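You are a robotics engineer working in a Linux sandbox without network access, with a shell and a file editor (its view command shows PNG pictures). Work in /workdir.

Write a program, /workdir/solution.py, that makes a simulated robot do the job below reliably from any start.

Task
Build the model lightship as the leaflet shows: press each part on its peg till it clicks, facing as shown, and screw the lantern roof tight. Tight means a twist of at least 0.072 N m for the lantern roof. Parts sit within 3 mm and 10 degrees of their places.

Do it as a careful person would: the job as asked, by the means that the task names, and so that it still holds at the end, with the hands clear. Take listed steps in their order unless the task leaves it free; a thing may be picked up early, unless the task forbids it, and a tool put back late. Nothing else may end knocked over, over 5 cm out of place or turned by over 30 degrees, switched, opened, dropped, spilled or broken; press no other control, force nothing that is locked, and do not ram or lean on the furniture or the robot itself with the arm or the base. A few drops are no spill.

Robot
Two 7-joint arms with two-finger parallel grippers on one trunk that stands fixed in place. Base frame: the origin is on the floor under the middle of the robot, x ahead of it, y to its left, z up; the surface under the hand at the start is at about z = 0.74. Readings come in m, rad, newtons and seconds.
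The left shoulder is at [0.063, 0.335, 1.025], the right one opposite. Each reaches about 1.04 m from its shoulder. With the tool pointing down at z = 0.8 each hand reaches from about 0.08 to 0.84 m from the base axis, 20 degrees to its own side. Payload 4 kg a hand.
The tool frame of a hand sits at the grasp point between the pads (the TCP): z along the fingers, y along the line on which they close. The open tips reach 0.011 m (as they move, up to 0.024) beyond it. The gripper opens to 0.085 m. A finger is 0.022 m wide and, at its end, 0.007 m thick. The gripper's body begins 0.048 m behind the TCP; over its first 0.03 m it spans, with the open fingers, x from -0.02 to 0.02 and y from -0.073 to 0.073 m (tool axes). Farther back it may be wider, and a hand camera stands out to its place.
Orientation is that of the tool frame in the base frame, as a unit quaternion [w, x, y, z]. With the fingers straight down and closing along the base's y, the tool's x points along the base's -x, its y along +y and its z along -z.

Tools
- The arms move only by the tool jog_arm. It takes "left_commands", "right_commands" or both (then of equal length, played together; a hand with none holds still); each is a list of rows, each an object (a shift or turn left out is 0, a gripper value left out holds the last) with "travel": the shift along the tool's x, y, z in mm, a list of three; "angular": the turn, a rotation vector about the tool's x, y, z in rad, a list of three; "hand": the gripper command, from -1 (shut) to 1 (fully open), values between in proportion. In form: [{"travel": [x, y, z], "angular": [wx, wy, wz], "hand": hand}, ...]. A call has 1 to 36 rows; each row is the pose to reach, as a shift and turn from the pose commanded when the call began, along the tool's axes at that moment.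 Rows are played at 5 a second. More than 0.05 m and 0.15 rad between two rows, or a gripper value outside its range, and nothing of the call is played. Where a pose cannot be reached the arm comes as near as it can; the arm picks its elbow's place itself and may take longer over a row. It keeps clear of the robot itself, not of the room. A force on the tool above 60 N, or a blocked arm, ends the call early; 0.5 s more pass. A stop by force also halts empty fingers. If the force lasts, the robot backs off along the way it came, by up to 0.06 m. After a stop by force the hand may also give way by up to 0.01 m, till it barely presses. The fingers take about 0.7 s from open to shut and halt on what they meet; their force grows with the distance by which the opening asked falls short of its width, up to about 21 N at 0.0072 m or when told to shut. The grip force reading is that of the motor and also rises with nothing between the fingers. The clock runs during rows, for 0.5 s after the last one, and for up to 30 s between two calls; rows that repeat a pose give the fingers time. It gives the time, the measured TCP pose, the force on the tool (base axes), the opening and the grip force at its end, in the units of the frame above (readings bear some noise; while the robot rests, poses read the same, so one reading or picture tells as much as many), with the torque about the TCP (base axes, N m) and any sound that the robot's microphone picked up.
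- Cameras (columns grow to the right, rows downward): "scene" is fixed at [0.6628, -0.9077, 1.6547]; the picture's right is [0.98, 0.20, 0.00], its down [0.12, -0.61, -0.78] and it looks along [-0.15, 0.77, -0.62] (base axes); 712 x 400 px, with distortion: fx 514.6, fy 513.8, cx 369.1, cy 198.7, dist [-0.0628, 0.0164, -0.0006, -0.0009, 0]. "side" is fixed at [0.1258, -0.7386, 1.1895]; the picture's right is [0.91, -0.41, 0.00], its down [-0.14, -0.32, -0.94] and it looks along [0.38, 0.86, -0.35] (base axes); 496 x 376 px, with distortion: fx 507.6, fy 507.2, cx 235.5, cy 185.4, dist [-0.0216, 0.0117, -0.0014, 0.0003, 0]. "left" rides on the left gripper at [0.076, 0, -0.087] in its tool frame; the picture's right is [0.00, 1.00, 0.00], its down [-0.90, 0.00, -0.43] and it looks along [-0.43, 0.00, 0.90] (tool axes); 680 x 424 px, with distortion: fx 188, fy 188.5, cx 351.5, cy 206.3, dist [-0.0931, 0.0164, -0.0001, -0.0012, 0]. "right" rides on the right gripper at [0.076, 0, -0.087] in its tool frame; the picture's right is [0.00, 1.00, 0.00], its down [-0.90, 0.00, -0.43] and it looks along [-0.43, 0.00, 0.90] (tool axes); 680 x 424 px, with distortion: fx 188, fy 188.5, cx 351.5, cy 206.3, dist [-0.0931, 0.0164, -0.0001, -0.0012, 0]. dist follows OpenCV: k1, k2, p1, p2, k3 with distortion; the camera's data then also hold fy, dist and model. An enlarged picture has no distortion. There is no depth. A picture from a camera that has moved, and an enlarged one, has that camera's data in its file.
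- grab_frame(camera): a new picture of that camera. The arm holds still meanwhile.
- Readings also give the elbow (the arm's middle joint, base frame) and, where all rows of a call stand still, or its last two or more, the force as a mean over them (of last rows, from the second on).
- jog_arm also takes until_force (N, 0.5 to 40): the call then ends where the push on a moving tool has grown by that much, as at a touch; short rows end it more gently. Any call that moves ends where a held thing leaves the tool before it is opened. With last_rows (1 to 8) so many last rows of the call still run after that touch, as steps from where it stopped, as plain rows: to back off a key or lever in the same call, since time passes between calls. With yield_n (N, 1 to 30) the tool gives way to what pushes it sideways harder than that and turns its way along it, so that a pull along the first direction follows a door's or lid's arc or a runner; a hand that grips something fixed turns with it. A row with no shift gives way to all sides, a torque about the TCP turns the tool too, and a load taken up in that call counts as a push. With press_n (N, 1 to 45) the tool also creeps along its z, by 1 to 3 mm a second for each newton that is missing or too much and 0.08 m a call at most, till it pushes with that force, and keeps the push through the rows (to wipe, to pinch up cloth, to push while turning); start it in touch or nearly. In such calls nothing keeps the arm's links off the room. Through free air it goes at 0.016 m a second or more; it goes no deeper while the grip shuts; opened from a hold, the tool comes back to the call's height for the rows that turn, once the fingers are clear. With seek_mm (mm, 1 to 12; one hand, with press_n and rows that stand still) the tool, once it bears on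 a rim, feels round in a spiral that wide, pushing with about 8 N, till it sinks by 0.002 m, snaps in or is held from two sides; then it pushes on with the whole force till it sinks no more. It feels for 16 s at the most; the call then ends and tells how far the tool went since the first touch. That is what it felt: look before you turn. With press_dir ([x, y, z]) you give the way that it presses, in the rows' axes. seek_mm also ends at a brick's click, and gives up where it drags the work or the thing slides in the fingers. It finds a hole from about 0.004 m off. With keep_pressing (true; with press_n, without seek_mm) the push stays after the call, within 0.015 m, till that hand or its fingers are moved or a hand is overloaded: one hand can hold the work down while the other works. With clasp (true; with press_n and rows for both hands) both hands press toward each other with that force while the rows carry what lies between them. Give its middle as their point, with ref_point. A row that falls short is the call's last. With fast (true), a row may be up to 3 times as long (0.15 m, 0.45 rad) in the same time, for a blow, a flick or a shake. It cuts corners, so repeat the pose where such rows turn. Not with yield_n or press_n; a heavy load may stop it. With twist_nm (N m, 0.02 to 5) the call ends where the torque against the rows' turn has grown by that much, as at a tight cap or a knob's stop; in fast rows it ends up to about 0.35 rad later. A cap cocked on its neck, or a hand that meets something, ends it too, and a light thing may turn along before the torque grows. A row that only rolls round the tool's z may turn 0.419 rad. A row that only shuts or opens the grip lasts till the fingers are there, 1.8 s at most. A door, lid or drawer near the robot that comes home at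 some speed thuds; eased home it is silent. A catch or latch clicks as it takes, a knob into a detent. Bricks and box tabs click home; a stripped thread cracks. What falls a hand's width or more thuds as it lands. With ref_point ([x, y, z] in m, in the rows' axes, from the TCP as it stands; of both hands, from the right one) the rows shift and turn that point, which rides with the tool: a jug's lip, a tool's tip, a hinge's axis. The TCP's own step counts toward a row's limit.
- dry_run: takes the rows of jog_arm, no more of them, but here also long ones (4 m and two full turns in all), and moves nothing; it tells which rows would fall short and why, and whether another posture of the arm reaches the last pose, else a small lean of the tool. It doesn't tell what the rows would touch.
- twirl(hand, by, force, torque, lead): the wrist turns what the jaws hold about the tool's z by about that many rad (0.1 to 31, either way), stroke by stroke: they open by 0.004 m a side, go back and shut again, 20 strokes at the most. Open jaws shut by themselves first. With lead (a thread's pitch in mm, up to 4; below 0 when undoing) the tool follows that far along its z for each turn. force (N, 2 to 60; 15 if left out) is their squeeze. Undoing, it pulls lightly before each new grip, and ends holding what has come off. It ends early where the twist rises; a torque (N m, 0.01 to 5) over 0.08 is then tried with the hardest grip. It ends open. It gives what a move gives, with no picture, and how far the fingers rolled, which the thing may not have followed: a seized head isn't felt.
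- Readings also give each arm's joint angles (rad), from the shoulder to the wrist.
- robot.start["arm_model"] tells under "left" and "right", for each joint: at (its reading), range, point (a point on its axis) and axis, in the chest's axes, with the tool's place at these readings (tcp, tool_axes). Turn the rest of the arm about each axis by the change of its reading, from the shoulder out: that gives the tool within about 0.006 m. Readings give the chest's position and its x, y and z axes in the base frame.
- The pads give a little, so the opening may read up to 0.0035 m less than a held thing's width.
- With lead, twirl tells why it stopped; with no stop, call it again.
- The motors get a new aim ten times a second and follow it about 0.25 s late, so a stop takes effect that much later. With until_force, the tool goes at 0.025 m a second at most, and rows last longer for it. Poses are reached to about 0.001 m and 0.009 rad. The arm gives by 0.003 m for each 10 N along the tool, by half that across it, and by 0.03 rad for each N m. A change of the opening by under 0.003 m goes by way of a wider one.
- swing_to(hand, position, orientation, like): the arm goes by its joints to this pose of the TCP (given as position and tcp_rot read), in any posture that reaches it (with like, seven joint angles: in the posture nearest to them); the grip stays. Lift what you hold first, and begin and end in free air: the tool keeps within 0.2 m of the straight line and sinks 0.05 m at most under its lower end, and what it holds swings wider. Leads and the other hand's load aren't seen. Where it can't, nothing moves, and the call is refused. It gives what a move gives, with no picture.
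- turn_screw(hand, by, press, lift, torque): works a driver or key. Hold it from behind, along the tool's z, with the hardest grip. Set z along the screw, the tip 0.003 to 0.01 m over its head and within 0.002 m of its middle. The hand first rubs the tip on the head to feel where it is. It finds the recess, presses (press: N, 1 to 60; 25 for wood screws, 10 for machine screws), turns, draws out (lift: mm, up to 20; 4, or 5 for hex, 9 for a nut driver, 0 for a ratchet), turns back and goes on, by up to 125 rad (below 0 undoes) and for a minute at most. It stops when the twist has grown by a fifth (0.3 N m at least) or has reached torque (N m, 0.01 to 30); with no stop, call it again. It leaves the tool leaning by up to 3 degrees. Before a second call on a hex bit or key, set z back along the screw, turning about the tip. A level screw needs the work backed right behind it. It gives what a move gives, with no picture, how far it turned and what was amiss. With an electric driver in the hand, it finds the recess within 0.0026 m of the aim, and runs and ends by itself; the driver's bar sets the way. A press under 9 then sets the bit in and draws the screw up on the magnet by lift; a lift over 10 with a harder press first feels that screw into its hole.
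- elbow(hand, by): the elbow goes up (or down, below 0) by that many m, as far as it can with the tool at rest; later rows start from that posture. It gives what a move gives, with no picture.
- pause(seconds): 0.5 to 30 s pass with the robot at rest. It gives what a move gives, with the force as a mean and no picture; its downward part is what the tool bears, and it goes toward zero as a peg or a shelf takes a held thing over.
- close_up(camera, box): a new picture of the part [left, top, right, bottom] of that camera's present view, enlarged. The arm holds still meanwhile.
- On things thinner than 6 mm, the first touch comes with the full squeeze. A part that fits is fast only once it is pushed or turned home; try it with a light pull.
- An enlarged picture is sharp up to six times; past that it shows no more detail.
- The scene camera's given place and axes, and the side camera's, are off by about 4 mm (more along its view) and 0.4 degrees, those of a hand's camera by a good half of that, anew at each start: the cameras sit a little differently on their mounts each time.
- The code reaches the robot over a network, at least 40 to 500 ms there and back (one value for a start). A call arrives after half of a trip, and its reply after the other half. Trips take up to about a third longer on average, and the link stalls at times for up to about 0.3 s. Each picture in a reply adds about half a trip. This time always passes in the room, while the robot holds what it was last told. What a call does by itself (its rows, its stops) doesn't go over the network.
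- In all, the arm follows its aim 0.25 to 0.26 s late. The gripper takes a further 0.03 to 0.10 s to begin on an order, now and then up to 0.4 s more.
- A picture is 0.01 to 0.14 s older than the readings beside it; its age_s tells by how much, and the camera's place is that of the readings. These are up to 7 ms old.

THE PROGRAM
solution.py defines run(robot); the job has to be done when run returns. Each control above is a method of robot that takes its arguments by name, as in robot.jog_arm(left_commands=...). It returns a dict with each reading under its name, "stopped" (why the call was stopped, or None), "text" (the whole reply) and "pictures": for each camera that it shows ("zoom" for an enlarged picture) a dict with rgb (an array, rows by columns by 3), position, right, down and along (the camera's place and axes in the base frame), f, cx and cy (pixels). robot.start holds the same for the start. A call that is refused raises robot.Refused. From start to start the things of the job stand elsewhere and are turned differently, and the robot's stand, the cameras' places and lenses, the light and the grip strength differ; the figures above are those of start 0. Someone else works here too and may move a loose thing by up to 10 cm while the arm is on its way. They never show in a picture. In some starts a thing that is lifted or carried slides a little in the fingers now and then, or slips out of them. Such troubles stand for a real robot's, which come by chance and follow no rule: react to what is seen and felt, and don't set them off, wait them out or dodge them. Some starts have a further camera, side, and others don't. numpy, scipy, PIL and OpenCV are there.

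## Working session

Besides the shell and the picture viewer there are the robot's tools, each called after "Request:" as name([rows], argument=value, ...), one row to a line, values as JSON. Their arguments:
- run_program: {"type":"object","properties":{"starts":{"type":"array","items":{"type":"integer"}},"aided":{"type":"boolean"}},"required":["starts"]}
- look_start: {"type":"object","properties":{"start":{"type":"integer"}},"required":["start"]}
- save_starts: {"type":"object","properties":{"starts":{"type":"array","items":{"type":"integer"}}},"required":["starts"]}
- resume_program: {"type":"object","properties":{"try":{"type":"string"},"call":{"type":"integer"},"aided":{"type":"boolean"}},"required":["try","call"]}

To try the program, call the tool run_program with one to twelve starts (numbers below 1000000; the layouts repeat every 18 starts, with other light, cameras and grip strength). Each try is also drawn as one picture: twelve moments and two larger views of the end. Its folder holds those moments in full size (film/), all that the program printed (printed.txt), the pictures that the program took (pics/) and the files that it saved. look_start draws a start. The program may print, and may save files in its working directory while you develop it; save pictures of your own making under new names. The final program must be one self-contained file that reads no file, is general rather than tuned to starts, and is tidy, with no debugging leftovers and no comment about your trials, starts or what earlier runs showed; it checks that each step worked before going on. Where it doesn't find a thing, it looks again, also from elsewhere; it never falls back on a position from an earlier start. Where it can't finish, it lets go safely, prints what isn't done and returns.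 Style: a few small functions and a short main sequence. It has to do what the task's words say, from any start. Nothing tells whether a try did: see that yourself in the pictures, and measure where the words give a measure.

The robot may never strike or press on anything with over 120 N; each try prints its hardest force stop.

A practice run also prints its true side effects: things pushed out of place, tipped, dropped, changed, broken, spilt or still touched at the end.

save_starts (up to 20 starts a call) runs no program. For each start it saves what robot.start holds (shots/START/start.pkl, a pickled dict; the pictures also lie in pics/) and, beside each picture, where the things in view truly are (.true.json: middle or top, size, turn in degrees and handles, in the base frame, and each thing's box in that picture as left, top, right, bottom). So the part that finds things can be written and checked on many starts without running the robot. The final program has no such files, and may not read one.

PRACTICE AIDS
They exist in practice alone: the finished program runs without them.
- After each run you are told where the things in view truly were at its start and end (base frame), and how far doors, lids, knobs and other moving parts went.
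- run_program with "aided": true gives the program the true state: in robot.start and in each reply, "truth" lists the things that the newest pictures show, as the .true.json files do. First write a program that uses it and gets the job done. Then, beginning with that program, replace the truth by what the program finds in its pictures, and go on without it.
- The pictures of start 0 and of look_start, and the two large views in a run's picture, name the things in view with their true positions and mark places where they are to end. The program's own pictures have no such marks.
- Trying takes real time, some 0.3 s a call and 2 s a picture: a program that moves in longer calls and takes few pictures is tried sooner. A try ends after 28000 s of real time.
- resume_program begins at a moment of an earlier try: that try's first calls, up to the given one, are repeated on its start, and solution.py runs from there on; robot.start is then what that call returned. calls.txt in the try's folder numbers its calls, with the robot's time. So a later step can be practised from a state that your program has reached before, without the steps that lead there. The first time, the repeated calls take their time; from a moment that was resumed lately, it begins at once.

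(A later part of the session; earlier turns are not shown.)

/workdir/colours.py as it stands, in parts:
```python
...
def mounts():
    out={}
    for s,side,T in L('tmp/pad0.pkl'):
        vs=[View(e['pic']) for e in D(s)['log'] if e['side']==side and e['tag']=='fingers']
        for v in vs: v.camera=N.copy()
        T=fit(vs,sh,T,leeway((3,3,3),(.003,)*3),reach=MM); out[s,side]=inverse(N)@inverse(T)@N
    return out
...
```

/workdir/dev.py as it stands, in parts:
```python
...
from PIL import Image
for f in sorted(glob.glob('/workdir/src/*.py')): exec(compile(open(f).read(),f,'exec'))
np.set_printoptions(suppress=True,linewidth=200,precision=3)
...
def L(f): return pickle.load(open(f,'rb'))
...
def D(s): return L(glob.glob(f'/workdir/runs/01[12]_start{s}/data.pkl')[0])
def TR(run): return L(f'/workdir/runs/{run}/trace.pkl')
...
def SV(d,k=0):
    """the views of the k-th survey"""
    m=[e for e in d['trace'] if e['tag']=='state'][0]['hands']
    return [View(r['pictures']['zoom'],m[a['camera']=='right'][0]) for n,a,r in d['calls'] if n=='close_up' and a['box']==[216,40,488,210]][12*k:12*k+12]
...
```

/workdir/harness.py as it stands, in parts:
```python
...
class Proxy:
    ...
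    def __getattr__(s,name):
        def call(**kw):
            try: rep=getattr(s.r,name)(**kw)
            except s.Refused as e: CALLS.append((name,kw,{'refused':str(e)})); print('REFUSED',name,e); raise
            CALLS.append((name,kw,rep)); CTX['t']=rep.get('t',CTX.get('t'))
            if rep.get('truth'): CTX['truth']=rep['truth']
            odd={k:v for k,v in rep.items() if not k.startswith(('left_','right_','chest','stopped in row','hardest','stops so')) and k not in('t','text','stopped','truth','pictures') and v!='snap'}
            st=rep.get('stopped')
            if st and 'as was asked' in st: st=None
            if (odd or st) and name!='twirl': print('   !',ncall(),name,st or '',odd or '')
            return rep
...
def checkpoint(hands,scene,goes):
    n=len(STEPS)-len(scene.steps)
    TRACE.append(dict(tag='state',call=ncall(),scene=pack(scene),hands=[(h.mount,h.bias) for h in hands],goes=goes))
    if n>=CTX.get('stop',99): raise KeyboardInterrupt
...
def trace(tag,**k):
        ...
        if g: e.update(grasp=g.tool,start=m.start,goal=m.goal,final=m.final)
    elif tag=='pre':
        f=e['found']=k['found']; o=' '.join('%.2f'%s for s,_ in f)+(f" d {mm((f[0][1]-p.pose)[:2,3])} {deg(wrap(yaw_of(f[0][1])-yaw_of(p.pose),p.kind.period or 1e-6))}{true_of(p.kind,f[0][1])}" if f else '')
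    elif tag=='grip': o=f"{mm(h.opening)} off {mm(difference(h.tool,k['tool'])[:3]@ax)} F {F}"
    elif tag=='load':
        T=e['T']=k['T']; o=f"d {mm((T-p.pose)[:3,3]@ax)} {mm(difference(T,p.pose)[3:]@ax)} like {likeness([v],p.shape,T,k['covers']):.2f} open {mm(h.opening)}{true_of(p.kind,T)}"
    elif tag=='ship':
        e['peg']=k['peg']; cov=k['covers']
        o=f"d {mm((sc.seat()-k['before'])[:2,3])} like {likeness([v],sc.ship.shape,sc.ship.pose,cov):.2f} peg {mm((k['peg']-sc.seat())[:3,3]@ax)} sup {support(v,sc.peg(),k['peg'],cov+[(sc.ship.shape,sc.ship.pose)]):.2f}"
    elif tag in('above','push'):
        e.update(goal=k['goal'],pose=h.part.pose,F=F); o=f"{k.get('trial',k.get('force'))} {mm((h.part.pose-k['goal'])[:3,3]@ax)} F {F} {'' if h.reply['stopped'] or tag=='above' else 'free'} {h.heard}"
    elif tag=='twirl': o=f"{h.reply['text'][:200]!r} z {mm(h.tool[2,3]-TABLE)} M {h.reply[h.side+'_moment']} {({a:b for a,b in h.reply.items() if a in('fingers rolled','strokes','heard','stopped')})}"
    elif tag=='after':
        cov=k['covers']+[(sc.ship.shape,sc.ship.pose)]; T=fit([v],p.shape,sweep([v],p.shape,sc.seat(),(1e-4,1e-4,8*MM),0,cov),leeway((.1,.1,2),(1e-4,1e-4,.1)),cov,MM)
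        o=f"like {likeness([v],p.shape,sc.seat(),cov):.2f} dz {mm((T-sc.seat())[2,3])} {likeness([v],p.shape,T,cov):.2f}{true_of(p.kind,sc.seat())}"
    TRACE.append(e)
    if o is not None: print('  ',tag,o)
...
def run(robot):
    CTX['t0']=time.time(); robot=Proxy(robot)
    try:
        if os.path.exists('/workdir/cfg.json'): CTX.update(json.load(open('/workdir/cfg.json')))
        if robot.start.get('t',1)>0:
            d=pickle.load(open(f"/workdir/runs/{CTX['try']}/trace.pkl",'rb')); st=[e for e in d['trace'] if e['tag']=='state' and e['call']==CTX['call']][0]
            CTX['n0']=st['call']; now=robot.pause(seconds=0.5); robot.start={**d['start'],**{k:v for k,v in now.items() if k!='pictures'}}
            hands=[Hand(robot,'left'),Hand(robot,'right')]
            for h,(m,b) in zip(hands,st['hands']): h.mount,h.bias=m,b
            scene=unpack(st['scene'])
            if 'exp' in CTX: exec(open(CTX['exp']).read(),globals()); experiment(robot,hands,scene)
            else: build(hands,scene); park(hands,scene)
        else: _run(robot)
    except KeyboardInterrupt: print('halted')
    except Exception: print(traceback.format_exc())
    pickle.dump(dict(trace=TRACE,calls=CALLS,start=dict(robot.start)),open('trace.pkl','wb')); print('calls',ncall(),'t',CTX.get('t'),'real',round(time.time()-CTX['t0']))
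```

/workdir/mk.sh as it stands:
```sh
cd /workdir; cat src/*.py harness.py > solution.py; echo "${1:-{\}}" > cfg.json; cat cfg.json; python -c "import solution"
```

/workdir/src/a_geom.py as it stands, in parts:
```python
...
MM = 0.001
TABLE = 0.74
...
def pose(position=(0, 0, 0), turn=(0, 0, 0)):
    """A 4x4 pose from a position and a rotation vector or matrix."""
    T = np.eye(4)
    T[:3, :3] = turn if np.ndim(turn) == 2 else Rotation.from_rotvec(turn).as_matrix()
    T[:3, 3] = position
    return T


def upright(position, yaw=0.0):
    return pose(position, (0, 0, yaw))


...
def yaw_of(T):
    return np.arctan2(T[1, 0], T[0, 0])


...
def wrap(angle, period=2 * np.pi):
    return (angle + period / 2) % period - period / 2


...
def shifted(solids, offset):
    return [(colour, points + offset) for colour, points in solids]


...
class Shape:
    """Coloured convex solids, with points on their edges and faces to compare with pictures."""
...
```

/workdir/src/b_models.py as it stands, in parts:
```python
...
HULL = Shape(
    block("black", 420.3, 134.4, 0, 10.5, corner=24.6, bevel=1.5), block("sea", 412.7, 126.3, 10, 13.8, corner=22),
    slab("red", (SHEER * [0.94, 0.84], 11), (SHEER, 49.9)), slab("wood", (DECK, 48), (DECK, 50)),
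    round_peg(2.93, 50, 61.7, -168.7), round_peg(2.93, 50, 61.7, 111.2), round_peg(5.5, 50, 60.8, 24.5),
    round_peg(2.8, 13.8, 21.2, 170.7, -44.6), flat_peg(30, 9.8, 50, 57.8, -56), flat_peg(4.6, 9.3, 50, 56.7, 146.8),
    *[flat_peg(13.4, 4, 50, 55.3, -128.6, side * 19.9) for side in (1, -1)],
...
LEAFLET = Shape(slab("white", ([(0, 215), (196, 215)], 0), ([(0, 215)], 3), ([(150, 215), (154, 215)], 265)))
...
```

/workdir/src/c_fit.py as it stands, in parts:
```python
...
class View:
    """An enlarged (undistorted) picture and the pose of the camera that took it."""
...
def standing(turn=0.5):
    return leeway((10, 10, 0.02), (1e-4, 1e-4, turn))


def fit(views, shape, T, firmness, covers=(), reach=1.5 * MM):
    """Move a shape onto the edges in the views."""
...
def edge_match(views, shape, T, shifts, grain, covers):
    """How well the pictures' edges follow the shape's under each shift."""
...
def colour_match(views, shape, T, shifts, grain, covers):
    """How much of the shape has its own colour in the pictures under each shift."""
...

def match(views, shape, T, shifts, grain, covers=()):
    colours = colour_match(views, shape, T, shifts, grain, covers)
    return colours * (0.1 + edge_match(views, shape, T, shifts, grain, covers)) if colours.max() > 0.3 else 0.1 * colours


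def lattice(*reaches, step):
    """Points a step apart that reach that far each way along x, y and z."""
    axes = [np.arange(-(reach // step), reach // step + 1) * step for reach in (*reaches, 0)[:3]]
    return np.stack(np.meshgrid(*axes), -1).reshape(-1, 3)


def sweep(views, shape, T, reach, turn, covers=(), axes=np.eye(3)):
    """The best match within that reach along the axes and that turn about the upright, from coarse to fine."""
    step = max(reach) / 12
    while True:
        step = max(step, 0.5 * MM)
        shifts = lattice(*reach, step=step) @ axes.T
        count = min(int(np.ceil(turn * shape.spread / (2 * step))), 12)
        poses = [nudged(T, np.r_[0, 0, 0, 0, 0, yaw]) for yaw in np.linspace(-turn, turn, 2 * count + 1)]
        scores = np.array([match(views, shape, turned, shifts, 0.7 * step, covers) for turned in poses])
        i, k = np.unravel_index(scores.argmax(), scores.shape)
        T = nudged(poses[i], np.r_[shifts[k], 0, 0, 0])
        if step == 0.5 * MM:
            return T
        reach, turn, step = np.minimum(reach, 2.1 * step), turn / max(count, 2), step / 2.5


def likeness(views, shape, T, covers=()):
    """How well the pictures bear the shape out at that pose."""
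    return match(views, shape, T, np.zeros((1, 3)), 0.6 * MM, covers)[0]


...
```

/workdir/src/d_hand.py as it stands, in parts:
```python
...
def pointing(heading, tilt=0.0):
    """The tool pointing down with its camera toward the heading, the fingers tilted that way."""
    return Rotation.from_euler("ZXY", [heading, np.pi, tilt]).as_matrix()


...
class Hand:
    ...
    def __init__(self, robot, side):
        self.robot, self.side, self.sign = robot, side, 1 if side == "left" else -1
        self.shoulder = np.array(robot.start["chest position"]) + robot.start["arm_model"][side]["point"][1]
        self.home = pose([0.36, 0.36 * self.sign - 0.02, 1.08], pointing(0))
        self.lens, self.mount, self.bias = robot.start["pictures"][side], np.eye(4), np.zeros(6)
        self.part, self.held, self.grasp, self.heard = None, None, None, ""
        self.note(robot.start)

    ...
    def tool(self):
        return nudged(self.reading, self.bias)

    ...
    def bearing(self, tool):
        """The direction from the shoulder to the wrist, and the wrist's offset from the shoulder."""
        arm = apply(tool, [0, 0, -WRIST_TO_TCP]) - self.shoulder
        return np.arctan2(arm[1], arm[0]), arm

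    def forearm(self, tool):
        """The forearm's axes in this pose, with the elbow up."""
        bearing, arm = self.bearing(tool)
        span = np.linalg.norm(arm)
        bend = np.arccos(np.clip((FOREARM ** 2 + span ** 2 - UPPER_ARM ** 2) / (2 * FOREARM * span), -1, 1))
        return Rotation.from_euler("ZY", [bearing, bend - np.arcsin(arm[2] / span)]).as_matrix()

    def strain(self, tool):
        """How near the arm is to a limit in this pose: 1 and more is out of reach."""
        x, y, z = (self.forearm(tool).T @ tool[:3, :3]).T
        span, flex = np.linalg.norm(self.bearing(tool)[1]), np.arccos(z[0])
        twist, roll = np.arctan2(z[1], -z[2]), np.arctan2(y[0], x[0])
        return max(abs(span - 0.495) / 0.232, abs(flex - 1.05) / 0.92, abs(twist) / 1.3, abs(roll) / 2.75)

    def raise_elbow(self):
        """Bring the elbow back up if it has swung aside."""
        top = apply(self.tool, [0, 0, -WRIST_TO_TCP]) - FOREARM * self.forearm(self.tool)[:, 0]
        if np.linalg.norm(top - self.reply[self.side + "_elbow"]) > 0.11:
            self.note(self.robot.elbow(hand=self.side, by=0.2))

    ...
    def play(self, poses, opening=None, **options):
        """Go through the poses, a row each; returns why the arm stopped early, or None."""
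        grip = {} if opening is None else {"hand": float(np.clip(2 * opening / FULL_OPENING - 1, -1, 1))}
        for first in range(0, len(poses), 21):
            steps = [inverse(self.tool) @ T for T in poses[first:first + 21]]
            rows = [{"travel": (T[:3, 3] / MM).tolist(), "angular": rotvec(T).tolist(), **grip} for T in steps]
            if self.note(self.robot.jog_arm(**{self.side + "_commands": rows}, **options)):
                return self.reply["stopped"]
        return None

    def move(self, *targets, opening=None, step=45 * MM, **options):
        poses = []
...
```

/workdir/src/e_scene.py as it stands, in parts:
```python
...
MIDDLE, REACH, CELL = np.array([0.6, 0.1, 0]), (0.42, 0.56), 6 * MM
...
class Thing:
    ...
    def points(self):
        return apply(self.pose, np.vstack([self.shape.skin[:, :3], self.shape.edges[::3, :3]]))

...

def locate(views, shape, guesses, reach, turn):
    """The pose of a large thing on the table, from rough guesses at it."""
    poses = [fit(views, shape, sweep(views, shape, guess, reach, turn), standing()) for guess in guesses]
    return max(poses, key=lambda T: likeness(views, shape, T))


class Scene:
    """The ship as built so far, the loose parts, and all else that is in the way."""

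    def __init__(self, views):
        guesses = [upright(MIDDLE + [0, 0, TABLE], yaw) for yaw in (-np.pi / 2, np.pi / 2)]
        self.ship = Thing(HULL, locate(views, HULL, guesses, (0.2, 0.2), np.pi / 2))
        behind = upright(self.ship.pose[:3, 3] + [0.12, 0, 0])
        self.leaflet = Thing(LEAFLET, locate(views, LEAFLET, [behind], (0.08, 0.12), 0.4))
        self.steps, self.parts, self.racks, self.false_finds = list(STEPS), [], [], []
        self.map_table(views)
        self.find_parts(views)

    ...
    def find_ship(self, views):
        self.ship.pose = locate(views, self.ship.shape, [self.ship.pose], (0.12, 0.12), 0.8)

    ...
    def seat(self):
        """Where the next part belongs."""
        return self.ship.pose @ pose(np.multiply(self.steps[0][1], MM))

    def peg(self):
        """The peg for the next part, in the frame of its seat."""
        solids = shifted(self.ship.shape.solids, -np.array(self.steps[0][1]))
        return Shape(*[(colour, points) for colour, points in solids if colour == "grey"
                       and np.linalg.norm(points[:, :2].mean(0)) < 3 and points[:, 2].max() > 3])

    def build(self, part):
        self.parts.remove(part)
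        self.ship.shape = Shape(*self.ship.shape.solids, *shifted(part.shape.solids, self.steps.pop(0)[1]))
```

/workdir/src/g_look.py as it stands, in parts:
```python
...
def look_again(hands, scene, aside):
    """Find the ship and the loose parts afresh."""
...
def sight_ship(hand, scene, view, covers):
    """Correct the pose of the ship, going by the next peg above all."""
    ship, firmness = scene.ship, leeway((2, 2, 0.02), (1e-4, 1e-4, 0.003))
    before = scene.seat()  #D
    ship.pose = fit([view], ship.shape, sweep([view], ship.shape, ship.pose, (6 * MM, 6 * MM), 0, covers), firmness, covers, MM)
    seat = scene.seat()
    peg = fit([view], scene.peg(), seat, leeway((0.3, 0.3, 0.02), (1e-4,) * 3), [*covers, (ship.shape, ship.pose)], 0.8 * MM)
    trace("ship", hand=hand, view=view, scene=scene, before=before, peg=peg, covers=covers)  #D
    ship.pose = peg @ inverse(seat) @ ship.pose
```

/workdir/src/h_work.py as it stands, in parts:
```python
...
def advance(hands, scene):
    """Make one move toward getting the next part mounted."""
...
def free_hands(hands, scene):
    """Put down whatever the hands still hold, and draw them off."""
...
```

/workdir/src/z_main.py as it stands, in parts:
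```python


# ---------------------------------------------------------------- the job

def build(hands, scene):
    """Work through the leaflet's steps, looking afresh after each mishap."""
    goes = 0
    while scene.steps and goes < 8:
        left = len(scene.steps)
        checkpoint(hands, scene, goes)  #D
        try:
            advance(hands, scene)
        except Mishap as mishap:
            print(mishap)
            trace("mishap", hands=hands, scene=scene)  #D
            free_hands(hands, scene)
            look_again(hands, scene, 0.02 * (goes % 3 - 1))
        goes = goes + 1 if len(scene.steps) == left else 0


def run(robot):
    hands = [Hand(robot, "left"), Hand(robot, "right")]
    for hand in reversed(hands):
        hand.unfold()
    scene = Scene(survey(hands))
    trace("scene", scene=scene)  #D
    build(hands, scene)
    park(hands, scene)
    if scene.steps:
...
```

```bash
cd /workdir && cat > ed.py <<'E'
def sub(f,a,b):
    f='/workdir/'+(f if '/' in f or f=='harness.py' else 'src/'+f); s=open(f).read(); assert s.count(a)==1,(f,a,s.count(a)); open(f,'w').write(s.replace(a,b))
def span(f,a,b,new):
    f='/workdir/'+(f if '/' in f or f=='harness.py' else 'src/'+f); s=open(f).read(); i=s.index(a); j=s.index(b,i+1) if b else len(s); open(f,'w').write(s[:i]+new+s[j:])
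E
python - <<'E'
from ed import *
span('c_fit.py','def match(','def lattice','''def match(views, shape, T, shifts, grain, covers=(), least_colour=0.0):
    colours = colour_match(views, shape, T, shifts, grain, covers)
    edges = edge_match(views, shape, T, shifts, grain, covers) if colours.max() > least_colour else 0
    return colours * (0.1 + edges)


''')
sub('c_fit.py','shifts, 0.7 * step, covers)\n            if i == 0','shifts, 0.7 * step, covers, least_colour=0.3)\n            if i == 0')
span('e_scene.py','def locate','class Scene','''def locate(views, shape, guess, reach, turn):
    """The pose of a large thing on the table from a rough guess, which may be the wrong way round."""
    rough = sweep(views, shape, guess, reach, turn)
    poses = [sweep(views, shape, rough @ pose(turn=(0, 0, yaw)), (0.02, 0.02), 0.05) for yaw in (0, np.pi)]
    return fit(views, shape, max(poses, key=partial(likeness, views, shape)), standing())


''')
span('e_scene.py','        guesses = [upright(MIDDLE','        self.steps, self','''        across = upright(MIDDLE + [0, 0, TABLE], -np.pi / 2)
        self.ship = Thing(HULL, locate(views, HULL, across, (0.2, 0.2), np.pi / 2))
        behind = upright(self.ship.pose[:3, 3] + [0.12, 0, 0])
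        self.leaflet = Thing(LEAFLET, locate(views, LEAFLET, behind, (0.08, 0.12), 0.4))
''')
sub('e_scene.py','[self.ship.pose], (0.12','self.ship.pose, (0.12')
span('e_scene.py','    def peg(self)','    def build','''    def around_seat(self, peg):
        """The next part's peg, or else the rest of the ship, in the frame of the seat."""
        return Shape(*[(colour, points) for colour, points in shifted(self.ship.shape.solids, -np.array(self.steps[0][1]))
                       if peg == (colour == "grey" and np.linalg.norm(points[:, :2].mean(0)) < 3 < points[:, 2].max())])

    def peg(self):
        return self.around_seat(peg=True)

''')
sub('g_look.py','[*covers, (ship.shape, ship.pose)], 0.8 * MM)','[*covers, (scene.around_seat(peg=False), seat)], 0.8 * MM)')
sub('harness.py',"k['peg'],cov+[(sc.ship.shape,sc.ship.pose)])","k['peg'],cov+[(sc.around_seat(False),sc.seat())])")
sub('harness.py',"('left_','right_','chest',","('left_','right_','left joints','right joints','chest',")
sub('harness.py',"and name!='twirl'","and name not in('twirl','close_up')")
sub('d_hand.py','''        self.home = pose([0.36, 0.36 * self.sign - 0.02, 1.08], pointing(0))
''','''        self.home, self.other_home = (pose([0.36, 0.36 * s - 0.02, 1.08], pointing(0)) for s in (self.sign, -self.sign))
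''')
span('d_hand.py','    def strain','    def raise_elbow','''    def strain(self, tool):
        """How near the arm is to a limit, or to the other arm at its home, in this pose: 1 and more is too much."""
        x, y, z = (self.forearm(tool).T @ tool[:3, :3]).T
        arm, other = self.bearing(tool)[1], (self.other_home[:3, 3] - self.shoulder)[:2]
        apart = min(np.linalg.norm(other - arm[:2] * min(1, other @ arm[:2] / (arm[:2] @ arm[:2]))),
                    np.linalg.norm((self.other_home - tool)[:2, 3]))
        flex, twist, roll = np.arccos(z[0]), np.arctan2(z[1], -z[2]), np.arctan2(y[0], x[0])
        return max(abs(np.linalg.norm(arm) - 0.495) / 0.232, abs(flex - 1.05) / 0.92, abs(twist) / 1.3,
                   abs(roll) / 2.75, 0.23 / (apart + MM))

''')
sub('d_hand.py','''                return self.reply["stopped"]
        return None''','''                return self.reply["stopped"]
            if np.linalg.norm((self.tool - poses[first + len(rows) - 1])[:3, 3]) > 15 * MM:
                return "it fell short"
        return None''')
span('z_main.py','def build','def run','''def build(robot, hands, scene):
    """Work through the leaflet's steps, looking afresh after each mishap."""
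    goes, upset = 0, False
    while scene.steps and goes < 8:
        left = len(scene.steps)
        try:
            if upset:
                free_hands(hands, scene)
                look_again(hands, scene, 0.02 * (goes % 3 - 1))
            upset = False
            checkpoint(hands, scene, goes)  #D
            advance(hands, scene)
        except (Mishap, robot.Refused) as mishap:
            print(mishap)
            trace("mishap", hands=hands, scene=scene)  #D
            upset = True
        goes = goes + 1 if len(scene.steps) == left else 0


''')
sub('z_main.py','    build(hands, scene)','    build(robot, hands, scene)')
sub('harness.py','build(hands,scene)','build(robot,hands,scene)')
E
bash mk.sh '{"halt":1}'
cat > tmp/t.py <<'E'
exec(open('dev.py').read())
M=L('tmp/mounts.pkl'); poses=L('tmp/poses.pkl')
for s in sys.argv[1:]:
    vs=SV(TR(s)) if '_' in s else [View(e['pic'],M[int(s),e['side']]) for e in D(int(s))['log'] if e['tag']=='survey']
    t0=time.time(); H=locate(vs,HULL,upright(MIDDLE+[0,0,TABLE],-np.pi/2),(.2,.2),np.pi/2); tr=poses[int(s.split('t')[-1])][0][1]
    t1=time.time(); B=locate(vs,LEAFLET,upright(H[:3,3]+[.12,0,0]),(.08,.12),.4)
    print(s,f'{likeness(vs,HULL,H):.2f} {np.linalg.norm((H-tr)[:2,3])*1e3:.1f} {np.degrees(wrap(yaw_of(H)-yaw_of(tr))):.1f} leaf {likeness(vs,LEAFLET,B):.2f}',(B-H)[:2,3],round(np.degrees(yaw_of(B))),f'{t1-t0:.0f} {time.time()-t1:.0f}s',flush=True)
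E
export OMP_NUM_THREADS=1 OPENBLAS_NUM_THREADS=1; (python tmp/t.py 013_start8 1 3 5 7 9 11 13 15 17 > tmp/a.txt 2>&1 &  python tmp/t.py 013_start0 2 4 6 8 10 12 14 16 > tmp/b.txt 2>&1; wait); cat tmp/a.txt tmp/b.txt; python fake.py 0 | grep -v "^   [a-z]" | cut -c1-150 | awk 'NR%3==1'
```

```text
{"halt":1}
013_start8 0.66 1.3 0.0 leaf 0.56 [0.154 0.025] -2 24 7s
1 0.68 1.4 0.1 leaf 0.48 [0.126 0.061] -2 27 8s
3 0.70 1.0 0.4 leaf 0.63 [ 0.15  -0.044] -11 27 7s
5 0.55 0.3 0.7 leaf 0.52 [0.141 0.003] 1 26 8s
7 0.58 1.0 0.2 leaf 0.51 [0.106 0.066] 4 27 8s
9 0.62 0.5 0.0 leaf 0.58 [0.161 0.024] -8 26 7s
11 0.66 0.7 -0.4 leaf 0.51 [0.124 0.044] -6 27 8s
13 0.59 0.9 -0.1 leaf 0.50 [0.149 0.027] 0 25 6s
15 0.55 1.4 0.5 leaf 0.56 [ 0.102 -0.018] -3 25 8s
17 0.67 1.1 0.1 leaf 0.52 [0.144 0.05 ] -2 26 7s
013_start0 0.55 1.0 0.2 leaf 0.54 [0.114 0.036] -4 24 7s
2 0.71 0.1 -0.0 leaf 0.52 [ 0.122 -0.011] 1 25 8s
4 0.65 1.0 0.1 leaf 0.59 [ 0.109 -0.019] 4 28 8s
6 0.72 1.4 -0.2 leaf 0.57 [0.142 0.052] -10 28 7s
8 0.66 1.4 -0.1 leaf 0.57 [0.154 0.025] -2 28 7s
10 0.59 0.7 0.2 leaf 0.46 [ 0.151 -0.018] -2 27 8s
12 0.66 0.6 -0.4 leaf 0.49 [0.141 0.065] -5 26 8s
14 0.64 1.0 -0.1 leaf 0.49 [ 0.11  -0.031] 0 27 7s
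16 0.62 0.2 0.2 leaf 0.59 [0.139 0.018] -13 24 7s
== 0 windlass call 32 t 43.6 left final cost 0.9 tilt 0.0 w [16.0 30.0] head -92.9 2.2 at [548.3 436.6]
== 3 ventilator call 86 t 126.3 left final cost 4.9 tilt 8.0 w [13.6 27.6] head 59.3 2.2 at [298.7 302.6]
== 6 fog horn call 142 t 214.5 left final cost 4.8 tilt 8.0 w [18.5 32.5] head -87.8 2.2 at [491.6 464.5]
== 9 light tower call 196 t 296.7 left final cost 0.1 tilt 0.0 w [24.5 38.5] head -15.0 -27.8 at [412.2 261.1]
== 12 lantern sleeve call 254 t 398.9 left final cost 0.3 tilt 0.0 w [25.0 39.0] head -45.0 -27.8 at [403.0 23.6]
== 15 mast call 312 t 492.0 left final cost 2.7 tilt 0.0 w [12.0 26.0] head -45.0 -12.8 at [493.0 -188.6]
== 16 mast call 331 t 526.3 right final cost 0.1 tilt 0.0 w [12.0 26.0] head 15.0 32.2 at [557.1 -188.6]
```

Request:
run_program(starts=[0,8], aided=true)

```text
start 0: the simulator could not run this start; take another

start 8: the simulator could not run this start; take another
```

```bash
cd /workdir; ls runs | tail -4; ls -la runs/014* 2>/dev/null | head -20; free -m | head -2; ps aux --sort=-%cpu | head -4 | cut -c1-150
```

```text
013_start0
013_start8
014_start0
014_start8
runs/014_start0:
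total 84
drwxr-xr-x  4 agent agent  4096 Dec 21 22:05 .
drwxr-xr-x 36 agent agent  4096 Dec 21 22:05 ..
drwxr-xr-x  2 agent agent  4096 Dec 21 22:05 .link
drwxr-xr-x  2 agent agent  4096 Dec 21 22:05 pics
-rw-r--r--  1 agent agent     0 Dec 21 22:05 printed.txt
-rw-r--r--  1 agent agent 67888 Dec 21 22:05 solution.py

runs/014_start8:
total 84
drwxr-xr-x  4 agent agent  4096 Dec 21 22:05 .
drwxr-xr-x 36 agent agent  4096 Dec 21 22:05 ..
drwxr-xr-x  2 agent agent  4096 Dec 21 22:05 .link
drwxr-xr-x  2 agent agent  4096 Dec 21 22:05 pics
-rw-r--r--  1 agent agent     0 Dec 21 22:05 printed.txt
-rw-r--r--  1 agent agent 67888 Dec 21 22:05 solution.py
               total        used        free      shared  buff/cache   available
Mem:            3987         353        3451          13         402        3634
USER       PID %CPU %MEM    VSZ   RSS TTY      STAT START   TIME COMMAND
agent     4054 50.0  0.1   7112  4204 ?        R    22:05   0:00 ps aux --sort=-%cpu
root         1  0.6  0.3  68812 13940 ?        S<Ll 19:05   1:07 /process_api --firecracker-init --addr 0.0.0.0:2024 --max-ws-buffer-size 32768 --bloc
```

Request:
run_program(starts=[18,26], aided=true)

```text
start 18: the program ran to its end; ended at 953 s after 507 calls; force stops 0; side effects: none; picture: runs/015_start18/film.png
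truly, at the start (base frame, m): lightship hull middle [0.554, 0.11, 0.771], turned -88.0 degrees; railed gallery middle [0.716, -0.142, 0.746], turned -119.0 degrees; beacon lens middle [0.488, -0.234, 0.749], turned -159.0 degrees; lantern sleeve middle [0.403, 0.023, 0.753], turned -96.0 degrees; deckhouse middle [0.414, 0.182, 0.755], turned -28.0 degrees; windlass middle [0.548, 0.436, 0.75], turned -2.0 degrees; lifeboat middle [0.332, -0.018, 0.747], turned 72.0 degrees; lifeboat middle [0.361, 0.369, 0.747], turned 50.0 degrees; ventilator middle [0.298, 0.302, 0.757], turned -33.0 degrees; ventilator middle [0.381, -0.02, 0.757], turned -178.0 degrees; wheelhouse middle [0.394, -0.075, 0.751], turned -42.0 degrees; ship funnel middle [0.438, 0.38, 0.761], turned -124.0 degrees; fog horn middle [0.494, 0.464, 0.757], turned -177.0 degrees; light tower middle [0.412, 0.26, 0.793], turned -27.0 degrees; lantern roof middle [0.297, 0.115, 0.752], turned 37.0 degrees; mast middle [0.493, -0.19, 0.8], turned -90.0 degrees
truly, at the end (base frame, m): lightship hull middle [0.554, 0.111, 0.771], turned -88.0 degrees; railed gallery middle [0.555, 0.086, 0.866], turned -12.0 degrees; beacon lens middle [0.555, 0.086, 0.877], turned -173.0 degrees; lantern sleeve middle [0.555, 0.086, 0.877], turned -79.0 degrees; deckhouse middle [0.552, 0.166, 0.805], turned -87.0 degrees; windlass middle [0.56, -0.037, 0.8], turned 92.0 degrees; lifeboat middle [0.568, 0.24, 0.798], turned 92.0 degrees; lifeboat middle [0.528, 0.238, 0.798], turned -88.0 degrees; ventilator middle [0.537, 0.038, 0.807], turned -84.0 degrees; ventilator middle [0.577, 0.039, 0.807], turned -87.0 degrees; wheelhouse middle [0.553, 0.14, 0.824], turned -87.0 degrees; ship funnel middle [0.551,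 0.17, 0.833], turned 148.0 degrees; fog horn middle [0.55, 0.199, 0.83], turned -88.0 degrees; light tower middle [0.555, 0.086, 0.844], turned -40.0 degrees; lantern roof middle [0.555, 0.086, 0.902], turned 48.0 degrees; mast middle [0.547, 0.279, 0.844], turned -57.0 degrees
[-0.03, -0.17, -0.01]\nleft_moment: [-0.04, 0.02, -0.0' z [178.3] M [-0.04, 0.02, -0.04] {'stopped': 'the twist at the wrist rose to the torque asked for', 'fingers rolled': 5.794, 'strokes': 4}
   after like 0.83 dz [0.8] 0.84 vs true [0.4 0.3 -2.0]
== 14 buoy call 399 t 778.4 right final cost 0.3 tilt 0.0 w [18.0 32.0] head 30.0 32.6 at [409.5 -196.6]
   pre 0.37 d [0.3 -1.0] -0.0
   grip [17.4] off [0.5 -0.2 -0.2] F [1.0, -0.7, -0.2]
   load d [-0.4 -0.1 0.0] [0.0 -0.2 0.0] like 0.40 open [17.4]
   load d [0.0 -0.0 -0.0] [-0.0 -0.1 -0.0] like 0.15 open [17.4]
   ship d [-1.4 0.1] like 0.58 peg [0.0 -0.0 -0.0] sup 0.01
   above (0, 0) [0.2 0.2 8.7] F [-0.4, -0.2, -0.4]  
   push 7 [-0.3 0.5 6.9] F [0.0, 0.3, 0.8]  
   above (0, 0) [-0.2 -0.2 8.7] F [-0.4, 0.0, 0.2]  
   push 7 [0.4 0.1 6.9] F [0.0, -0.9, 0.7]  
   above (0.7, 0) [1.3 -0.1 8.3] F [-0.4, -0.4, 0.7]  
   push 7 [-0.1 0.1 6.7] F [0.3, -1.1, 1.1]  
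   above (-0.7, 0) [-0.5 0.6 8.7] F [-0.6, 0.6, -0.5]  
   push 7 [-0.6 -1.6 1.4] F [1.4, 0.0, 0.2] free 
   push 10 [0.2 -0.2 0.1] F [-0.2, -0.5, 1.2]  snap
   after like 0.16 dz [1.3] 0.16
== 15 mast call 454 t 855.3 left final cost 2.8 tilt 0.0 w [12.0 26.0] head -45.0 -12.5 at [492.7 -189.6]
   pre 0.55 0.09 d [-0.2 0.0] -0.0 vs true [-0.5 0.4 -0.2]
   grip [11.6] off [0.5 0.4 0.3] F [-0.7, -0.9, -0.2]
   load d [-0.3 0.2 -0.0] [-2.3 -0.5 -0.0] like 0.54 open [11.6] vs true [-0.5 0.9 -0.2]
   load d [-0.1 -0.0 -0.0] [-0.7 0.1 0.0] like 0.52 open [11.6] vs true [-0.8 -0.1 -0.2]
   ship d [0.2 1.1] like 0.47 peg [0.1 -0.2 -0.0] sup 0.34
   above (0, 0) [0.2 0.2 13.2] F [-0.3, -0.4, -0.1]  
   push 7 [-0.1 0.1 5.7] F [-1.8, -1.7, -0.1] free 
   push 10 [0.3 -0.3 -0.1] F [0.0, -0.5, 1.0]  snap
   after like 0.61 dz [-0.0] 0.63 vs true [-0.6 -0.0 -0.1]
== 16 mast call 477 t 901.3 right final cost 0.1 tilt 0.0 w [12.0 26.0] head 15.0 32.6 at [556.7 -189.5]
   pre 0.54 0.22 d [-0.1 -1.0] -0.0 vs true [9.6 -469.5 -44.1]
   grip [11.4] off [-0.0 0.3 0.4] F [0.2, -0.3, -0.1]
   load d [-0.0 -0.0 0.0] [-1.9 -0.9 0.0] like 0.58 open [11.4] vs true [9.5 -469.4 -44.1]
   load d [-0.1 0.1 -0.0] [1.0 -0.0 0.0] like 0.53 open [11.4] vs true [12.2 -280.3 43.5]
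   ship d [-0.4 -1.0] like 0.47 peg [0.0 -0.0 -0.0] sup 0.43
   above (0, 0) [0.1 0.7 13.6] F [-0.2, -1.2, -0.5]  
   push 7 [-0.5 -0.6 5.2] F [1.1, -0.1, -0.8] free 
   push 10 [-0.1 0.3 -0.1] F [0.5, -1.5, 1.0]  snap
   after like 0.64 dz [0.0] 0.64 vs true [11.3 -281.0 -0.1]
calls 507 t 952.6 real 1483

start 26: the program ran to its end; ended at 328 s after 183 calls; force stops 0; side effects: ls horn is still touched; picture: runs/015_start26/film.png
truly, at the start (base frame, m): lightship hull middle [0.543, 0.003, 0.771], turned -93.0 degrees; railed gallery middle [0.692, -0.282, 0.746], turned 2.0 degrees; beacon lens middle [0.43, -0.092, 0.749], turned 4.0 degrees; lantern sleeve middle [0.289, -0.117, 0.753], turned -51.0 degrees; deckhouse middle [0.383, 0.128, 0.755], turned 68.0 degrees; windlass middle [0.459, 0.245, 0.75], turned -135.0 degrees; lifeboat middle [0.599, 0.254, 0.747], turned 48.0 degrees; lifeboat middle [0.416, 0.359, 0.747], turned 11.0 degrees; ventilator middle [0.347, -0.04, 0.757], turned 113.0 degrees; ventilator middle [0.435, 0.201, 0.757], turned 83.0 degrees; wheelhouse middle [0.432, -0.027, 0.751], turned -170.0 degrees; ship funnel middle [0.364, 0.048, 0.761], turned -39.0 degrees; fog horn middle [0.613, 0.314, 0.757], turned 26.0 degrees; light tower middle [0.329, 0.221, 0.793], turned -100.0 degrees; lantern roof middle [0.308, 0.148, 0.752], turned 146.0 degrees; mast middle [0.493, -0.24, 0.8], turned -90.0 degrees
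truly, at the end (base frame, m): lightship hull middle [0.543, 0.003, 0.771], turned -93.0 degrees; railed gallery middle [0.692, -0.282, 0.746], turned 2.0 degrees; beacon lens middle [0.43, -0.092, 0.749], turned 4.0 degrees; lantern sleeve middle [0.289, -0.117, 0.753], turned -51.0 degrees; deckhouse middle [0.546, 0.058, 0.805], turned -93.0 degrees; windlass middle [0.535, -0.145, 0.8], turned -93.0 degrees; lifeboat middle [0.53, 0.132, 0.798], turned -94.0 degrees; lifeboat middle [0.57, 0.129, 0.798], turned -94.0 degrees; ventilator middle [0.559, -0.07, 0.807], turned -92.0 degrees; ventilator middle [0.519, -0.068, 0.807], turned -93.0 degrees; wheelhouse middle [0.432, -0.027, 0.751], turned -170.0 degrees; ship funnel middle [0.364, 0.048, 0.761], turned -39.0 degrees; fog horn middle [0.607, 0.311, 0.758], turned 30.0 degrees; light tower middle [0.329, 0.221, 0.793], turned -100.0 degrees; lantern roof middle [0.308, 0.148, 0.752], turned 146.0 degrees; mast middle [0.493, -0.24, 0.8], turned -90.0 degrees
 -0.5] like 0.58 peg [-0.1 0.1 0.0] sup 0.09
   above (0, 0) [0.1 0.2 8.7] F [0.0, 0.4, 0.1]  
   push 7 [0.2 0.3 1.6] F [-0.8, 1.2, -0.6] free 
   push 10 [-0.3 0.5 0.1] F [0.6, 0.2, -0.1]  snap
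   after like 0.52 dz [0.9] 0.60 vs true [-0.2 -0.8 -0.2] -1.1
== 3 ventilator call 105 t 194.1 left final cost 2.1 tilt 0.0 w [13.6 27.6] head -10.2 176.9 at [433.8 201.0]
   pre 0.64 0.02 d [-0.2 0.2] 2.8 vs true [-1.3 0.5 -0.2] -0.4
   grip [13.0] off [-0.1 -0.3 0.2] F [-0.1, 0.1, 0.1]
   load d [0.1 -0.3 0.0] [0.1 -0.1 -33.9] like 0.50 open [13.0] vs true [-1.3 0.2 -0.2] -2.4
   load d [-0.0 -0.0 0.0] [0.0 -0.1 41.4] like 0.46 open [13.0] vs true [0.8 -0.8 -0.2] 0.4
   ship d [0.7 -0.6] like 0.56 peg [-0.1 -0.2 0.0] sup 0.13
   above (0, 0) [-0.1 0.0 8.2] F [-0.1, -0.1, 0.6]  
   push 7 [0.3 -0.3 2.0] F [1.7, -0.4, 0.3] free 
   push 10 [-0.6 0.1 0.1] F [1.0, 0.4, 0.0]  snap
   after like 0.61 dz [1.2] 0.70 vs true [-0.1 -0.5 -0.2] -0.3
== 4 lifeboat call 129 t 233.6 left final cost 0.7 tilt 0.0 w [15.6 29.6] head 10.8 -93.3 at [415.4 358.9]
   pre 0.88 0.15 d [0.5 0.3] 0.5 vs true [-0.1 0.2 0.5] 0.3
   grip [14.9] off [0.6 -0.4 -1.2] F [0.5, 0.3, 0.5]
   load d [0.2 -0.6 -0.0] [-0.0 0.0 12.7] like 0.57 open [14.9] vs true [0.2 -0.3 -0.5] 1.0
   load d [-0.1 0.1 -0.0] [-0.0 -0.0 -4.2] like 0.66 open [14.9] vs true [-0.9 -0.6 -0.0] 0.3
   ship d [-0.8 0.4] like 0.66 peg [0.1 0.1 -0.0] sup 0.36
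   above (0, 0) [0.1 0.2 6.4] F [-0.2, 0.0, 0.6]  
   push 7 [0.7 -0.2 0.1] F [-0.6, -0.3, 0.6]  snap
   after like 0.79 dz [-2.2] 0.93 vs true [-0.6 1.2 -0.5] 0.9
== 5 lifeboat call 149 t 269.4 left final cost 0.7 tilt 0.0 w [15.6 29.6] head 48.1 -93.1 at [598.3 253.0]
   pre 0.96 0.21 d [0.7 0.8] 0.2 vs true [0.0 -0.2 0.5] 0.3
   grip [14.8] off [-0.4 -0.3 -0.4] F [-0.6, 0.4, 0.5]
   load d [0.4 -0.4 -0.0] [0.0 -0.1 -0.4] like 0.79 open [14.8] vs true [0.6 0.8 -0.5] 0.2
   load d [-0.4 -0.2 -0.0] [-0.0 0.1 11.4] like 0.77 open [14.8] vs true [-1.3 -0.1 -0.4] 0.5
   ship d [-0.1 -0.5] like 0.66 peg [-0.0 0.1 0.0] sup 0.40
   above (0, 0) [-0.3 -0.4 6.6] F [0.2, 0.2, -0.2]  
   push 7 [0.7 0.3 0.6] F [-2.1, -0.2, 1.6] free snap
   after like 0.80 dz [-2.2] 0.93 vs true [-0.2 0.4 -0.5] 0.9
== 6 fog horn call 176 t 312.0 left final cost 3.5 tilt 0.0 w [17.8 31.8] head 26.2 -93.1 at [614.2 314.8]
   pre 0.58 0.24 d [-0.2 -0.1] 0.1 vs true [-1.5 -0.5 0.2] 0.3
   grip [12.4] off [0.4 0.2 0.2] F [-0.4, 0.3, 0.4]
the fingers missed the fog horn
halted
calls 183 t 327.9 real 568
```

```bash
cd /workdir; sed -n '/== 6 /,/== 14 /p' runs/015_start18/printed.txt | cut -c1-190 | sed 's/ vs true/ vt/'; python - <<'E'
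import pickle
d=pickle.load(open('/workdir/runs/015_start18/trace.pkl','rb'))
for n,a,r in d['calls']:
    if n=='twirl': print(a,[l for l in r['text'].split('\n') if not l.startswith(('right','chest','truth'))][:16])
E
```

```text
== 6 fog horn call 191 t 342.3 left final cost 8.6 tilt 16.0 w [18.5 32.5] head -79.3 -177.5 at [496.3 464.7]
   pre 0.73 0.24 d [-5.6 -0.5] 172.7 vt [-0.6 0.4 0.2] 0.3
== 6 fog horn call 194 t 348.9 left final cost 4.8 tilt 8.0 w [18.5 32.5] head -86.7 2.5 at [490.7 464.2]
   pre 0.68 0.20 d [0.2 0.2] -0.3 vt [-0.4 0.6 0.2] 0.0
   grip [18.6] off [-0.2 0.0 -0.4] F [-0.1, 0.4, -0.8]
   load d [0.1 0.1 -0.0] [0.2 -0.0 -34.0] like 0.56 open [18.6] vt [-0.3 0.4 -0.8] -1.9
   load d [0.2 0.3 -0.0] [-0.0 0.2 40.7] like 0.52 open [18.6] vt [-1.3 -0.4 -0.2] 0.7
   ship d [0.1 -0.8] like 0.61 peg [-0.0 0.0 0.0] sup 0.01
   above (0, 0) [0.4 0.3 6.8] F [-0.4, 0.3, -0.4]  
   push 7 [-0.8 0.4 1.2] F [0.7, 2.8, 0.8] free 
   push 10 [-0.2 0.7 0.1] F [-1.8, 2.7, 1.3]  snap
   after like 0.42 dz [0.1] 0.50 vt [-0.1 -1.2 -0.7] 0.6
== 7 funnel call 221 t 393.0 left final cost 0.5 tilt 0.0 w [19.0 33.0] head -0.0 -87.4 at [437.5 380.0]
   pre 0.51 0.06 d [0.3 -0.7] 0.0 vt [-0.2 -0.7 0.1]
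   grip [18.9] off [-0.2 -0.4 -1.6] F [-0.8, 0.0, 0.1]
   load d [-0.1 -0.3 -0.0] [0.4 0.2 0.0] like 0.37 open [18.9] vt [-0.2 0.1 0.1]
   load d [0.0 0.1 -0.0] [0.5 0.1 0.0] like 0.42 open [18.9] vt [-0.6 0.6 0.6]
   ship d [-0.1 0.9] like 0.67 peg [0.2 0.1 -0.0] sup 0.27
   above (0, 0) [0.2 0.7 9.2] F [0.6, 0.5, 0.0]  
   push 7 [0.6 -0.2 2.0] F [2.5, -2.6, -0.8] free 
   ! 242 jog_arm  {'heard': 'snap, pop'}
   push 10 [-0.1 -0.3 0.1] F [0.4, -1.7, -0.6]  snap, pop
   after like 0.53 dz [0.0] 0.53 vt [-0.1 0.2 0.1]
== 8 wheelhouse call 246 t 432.2 left final cost 0.7 tilt 0.0 w [34.0 48.0] head -41.7 -87.6 at [393.7 -74.7]
   pre 0.79 d [0.1 -0.4] 0.0 vt [-0.2 -0.1 -0.0] 0.4
   grip [33.5] off [-0.1 -0.0 -0.4] F [-0.1, 0.6, 0.7]
   load d [0.2 -0.2 -0.0] [-0.0 0.4 2.9] like 0.70 open [33.5] vt [-0.1 -0.3 -0.0] 0.5
   load d [0.2 -0.0 0.0] [0.0 0.4 -2.0] like 0.67 open [33.5] vt [0.1 -0.6 -0.3] 0.4
   ship d [0.1 0.1] like 0.56 peg [0.1 -0.1 -0.0] sup 0.14
   above (0, 0) [0.4 -0.1 8.7] F [0.0, -0.1, -0.4]  
   push 7 [1.8 0.1 2.7] F [-0.2, -3.5, 0.1] free snap
   after like 0.82 dz [0.1] 0.85 vt [-0.5 0.7 -1.0] -0.5
== 9 light tower call 269 t 469.4 left final cost 0.1 tilt 0.0 w [24.5 38.5] head -15.0 -27.5 at [411.4 260.5]
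   pre 0.64 0.21 d [-0.3 -0.2] -0.0 vt [-0.9 0.3 0.5]
   grip [24.9] off [-0.2 -0.0 -0.8] F [0.7, -0.1, -0.9]
   load d [-0.1 -0.5 0.0] [1.3 1.1 0.0] like 0.56 open [24.9] vt [-1.1 -0.2 -0.5]
   load d [-0.0 0.1 0.0] [1.0 -0.1 -0.0] like 0.52 open [24.9] vt [-0.4 -0.1 0.3]
   ship d [-0.1 0.4] like 0.53 peg [-0.1 0.1 0.0] sup 0.67
   above (0, 0) [0.4 -0.9 12.4] F [0.1, -0.4, 0.4]  
   push 7 [-0.6 0.4 4.6] F [-0.2, -2.4, 0.5] free 
   push 10 [-0.0 -0.3 0.2] F [-0.9, -1.5, 0.9]  snap
   after like 0.50 dz [0.8] 0.50 vt [-0.3 -0.1 -0.5]
== 10 railed gallery call 293 t 509.1 right final cost 2.2 tilt 0.0 w [46.0 60.0] head -60.0 47.5 at [715.8 -141.0]
   pre 0.53 d [0.1 -0.4] -0.0 vt [-0.2 0.5 -0.4]
   grip [45.9] off [-0.4 0.2 -0.5] F [0.0, 0.1, 0.4]
   load d [-0.1 -0.1 0.0] [0.2 0.2 -0.0] like 0.50 open [45.9] vt [-0.3 -0.4 -0.4]
   load d [0.0 0.1 -0.0] [0.1 -0.2 -0.0] like 0.52 open [45.9] vt [-0.5 -1.0 -1.2]
   ship d [0.1 -1.2] like 0.51 peg [0.0 0.1 0.0] sup 0.54
   above (0, 0) [-0.3 -0.6 39.6] F [-0.4, -0.6, 1.1]  
   push 4 [-0.2 -0.2 30.7] F [0.4, 0.1, 0.0] free 
   push 5 [0.3 -0.2 0.6] F [1.0, 0.1, 0.4]  
   after like 0.55 dz [-0.4] 0.58 vt [-0.2 -1.0 -1.0]
== 11 beacon lens call 325 t 564.7 right final cost 4.5 tilt 0.0 w [15.6 29.6] head 60.0 47.6 at [488.1 -233.4]
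   pre 0.62 0.25 d [0.2 -1.2] -0.0 vt [0.3 -0.6 0.5]
   grip [15.1] off [-0.0 -0.5 -1.0] F [-0.5, 0.3, -0.2]
   load d [-0.1 -0.7 0.0] [0.0 0.0 0.0] like 0.37 open [15.1] vt [-0.1 -1.0 -0.5]
   load d [0.0 0.0 0.0] [-0.0 -0.1 -0.0] like 0.53 open [15.1] vt [-0.1 -0.3 0.4]
   ship d [0.2 -0.0] like 0.48 peg [0.0 0.0 -0.0] sup 0.57
   above (0, 0) [-0.3 -0.1 32.1] F [0.0, 0.0, 0.7]  
   push 4 [0.7 -0.5 26.7] F [-0.3, -0.3, 0.5] free 
   push 5 [-0.1 0.1 22.9] F [-0.5, -0.3, 0.3]  
   push 8 [0.1 0.2 0.9] F [0.3, 0.0, 0.1]  
   after like 0.86 dz [-0.2] 0.86 vt [-0.3 -1.2 -1.4]
== 12 lantern sleeve call 349 t 609.0 left final cost 0.3 tilt 0.0 w [25.0 39.0] head -45.0 -27.4 at [401.8 23.9]
   pre 0.50 d [1.0 -1.0] 0.0 vt [-0.2 -0.2 0.0]
   grip [25.7] off [-0.6 -0.0 0.2] F [-0.3, 0.5, 0.5]
   load d [0.5 -0.2 0.0] [-0.0 0.1 0.0] like 0.52 open [25.7] vt [0.0 -0.7 0.0]
   load d [-0.4 0.6 0.0] [0.1 -0.1 0.0] like 0.42 open [25.7] vt [0.2 0.4 -0.3]
   ship d [-0.2 1.2] like 0.49 peg [0.0 0.1 -0.0] sup 0.31
   above (0, 0) [0.1 -0.2 36.0] F [0.0, 0.4, 0.2]  
   push 4 [-0.6 0.3 28.1] F [0.6, -0.6, 0.5] free 
   push 5 [0.5 -0.7 0.9] F [-0.1, 0.9, 1.3]  
   after like 0.45 dz [2.1] 0.48 vt [-0.6 0.7 -1.0]
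== 13 lantern roof call 372 t 652.5 left final cost 0.7 tilt 0.0 w [29.6 43.6] head -45.0 -27.4 at [297.0 115.4]
   pre 0.80 d [-0.7 -0.6] 0.0 vt [-0.7 -0.2 -0.0]
   grip [29.7] off [-0.2 -0.4 0.5] F [-0.1, -0.5, 0.0]
   load d [-0.1 -0.5 -0.0] [-0.1 -0.0 -0.0] like 0.68 open [29.7] vt [-0.0 0.5 -0.0]
   load d [0.1 0.1 -0.0] [0.0 -0.1 -0.0] like 0.59 open [29.7] vt [0.0 -0.2 0.2]
   ship d [0.1 0.1] like 0.45 peg [0.0 0.1 -0.0] sup 0.19
   above (0, 0) [-0.6 0.3 10.5] F [0.5, 0.3, 0.1]  
   push 4 [0.5 -0.2 3.8] F [-0.9, 0.8, -0.2]  
   push 4 [0.5 -0.2 3.8] F [-0.7, 0.6, 0.1]  
   twirl 't: 734.9\nleft_position: [0.5553, 0.0862, 0.9186]\nleft_tcp_rot: [0.0, 0.242, 0.97, -0.006]\nleft_wrist_force: [0.2, 0.6, -0.2]\nleft_mean force: [-0.28, -0.01, 0.16]\nleft_moment:
   twirl 't: 774.6\nleft_position: [0.5549, 0.0861, 0.9183]\nleft_tcp_rot: [-0.002, -0.222, 0.975, -0.005]\nleft_wrist_force: [0.7, 0.0, -0.1]\nleft_mean force: [-0.03, -0.17, -0.01]\nleft_m
   after like 0.83 dz [0.8] 0.84 vt [0.4 0.3 -2.0]
== 14 buoy call 399 t 778.4 right final cost 0.3 tilt 0.0 w [18.0 32.0] head 30.0 32.6 at [409.5 -196.6]
{'hand': 'left', 'by': 12.566370614359172, 'force': 15, 'torque': 0.09, 'lead': 1.0} ['t: 734.9', 'left_position: [0.5553, 0.0862, 0.9186]', 'left_tcp_rot: [0.0, 0.242, 0.97, -0.006]', 'left_wrist_force: [0.2, 0.6, -0.2]', 'left_mean force: [-0.28, -0.01, 0.16]', 'left_moment: [-0.01, -0.01, 0.02]', 'left_opening: 0.0445', 'left_finger_force: 0.1', 'left_joint angles: [0.031, 0.833, -0.853, 1.285, 0.609, 1.283, 2.749]', 'left_elbow: [0.3688, 0.3279, 1.3099]', 'fingers rolled: 12.566', 'strokes: 5']
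{'hand': 'left', 'by': 12.566370614359172, 'force': 15, 'torque': 0.09, 'lead': 1.0} ['t: 774.6', 'left_position: [0.5549, 0.0861, 0.9183]', 'left_tcp_rot: [-0.002, -0.222, 0.975, -0.005]', 'left_wrist_force: [0.7, 0.0, -0.1]', 'left_mean force: [-0.03, -0.17, -0.01]', 'left_moment: [-0.04, 0.02, -0.04]', 'left_opening: 0.0442', 'left_finger_force: 0.0', 'left_joint angles: [0.127, 0.763, -0.627, 1.29, 0.435, 1.22, 1.927]', 'left_elbow: [0.3474, 0.2978, 1.3332]', 'fingers rolled: 5.794', 'strokes: 4', 'stopped: the twist at the wrist rose to the torque asked for']
```

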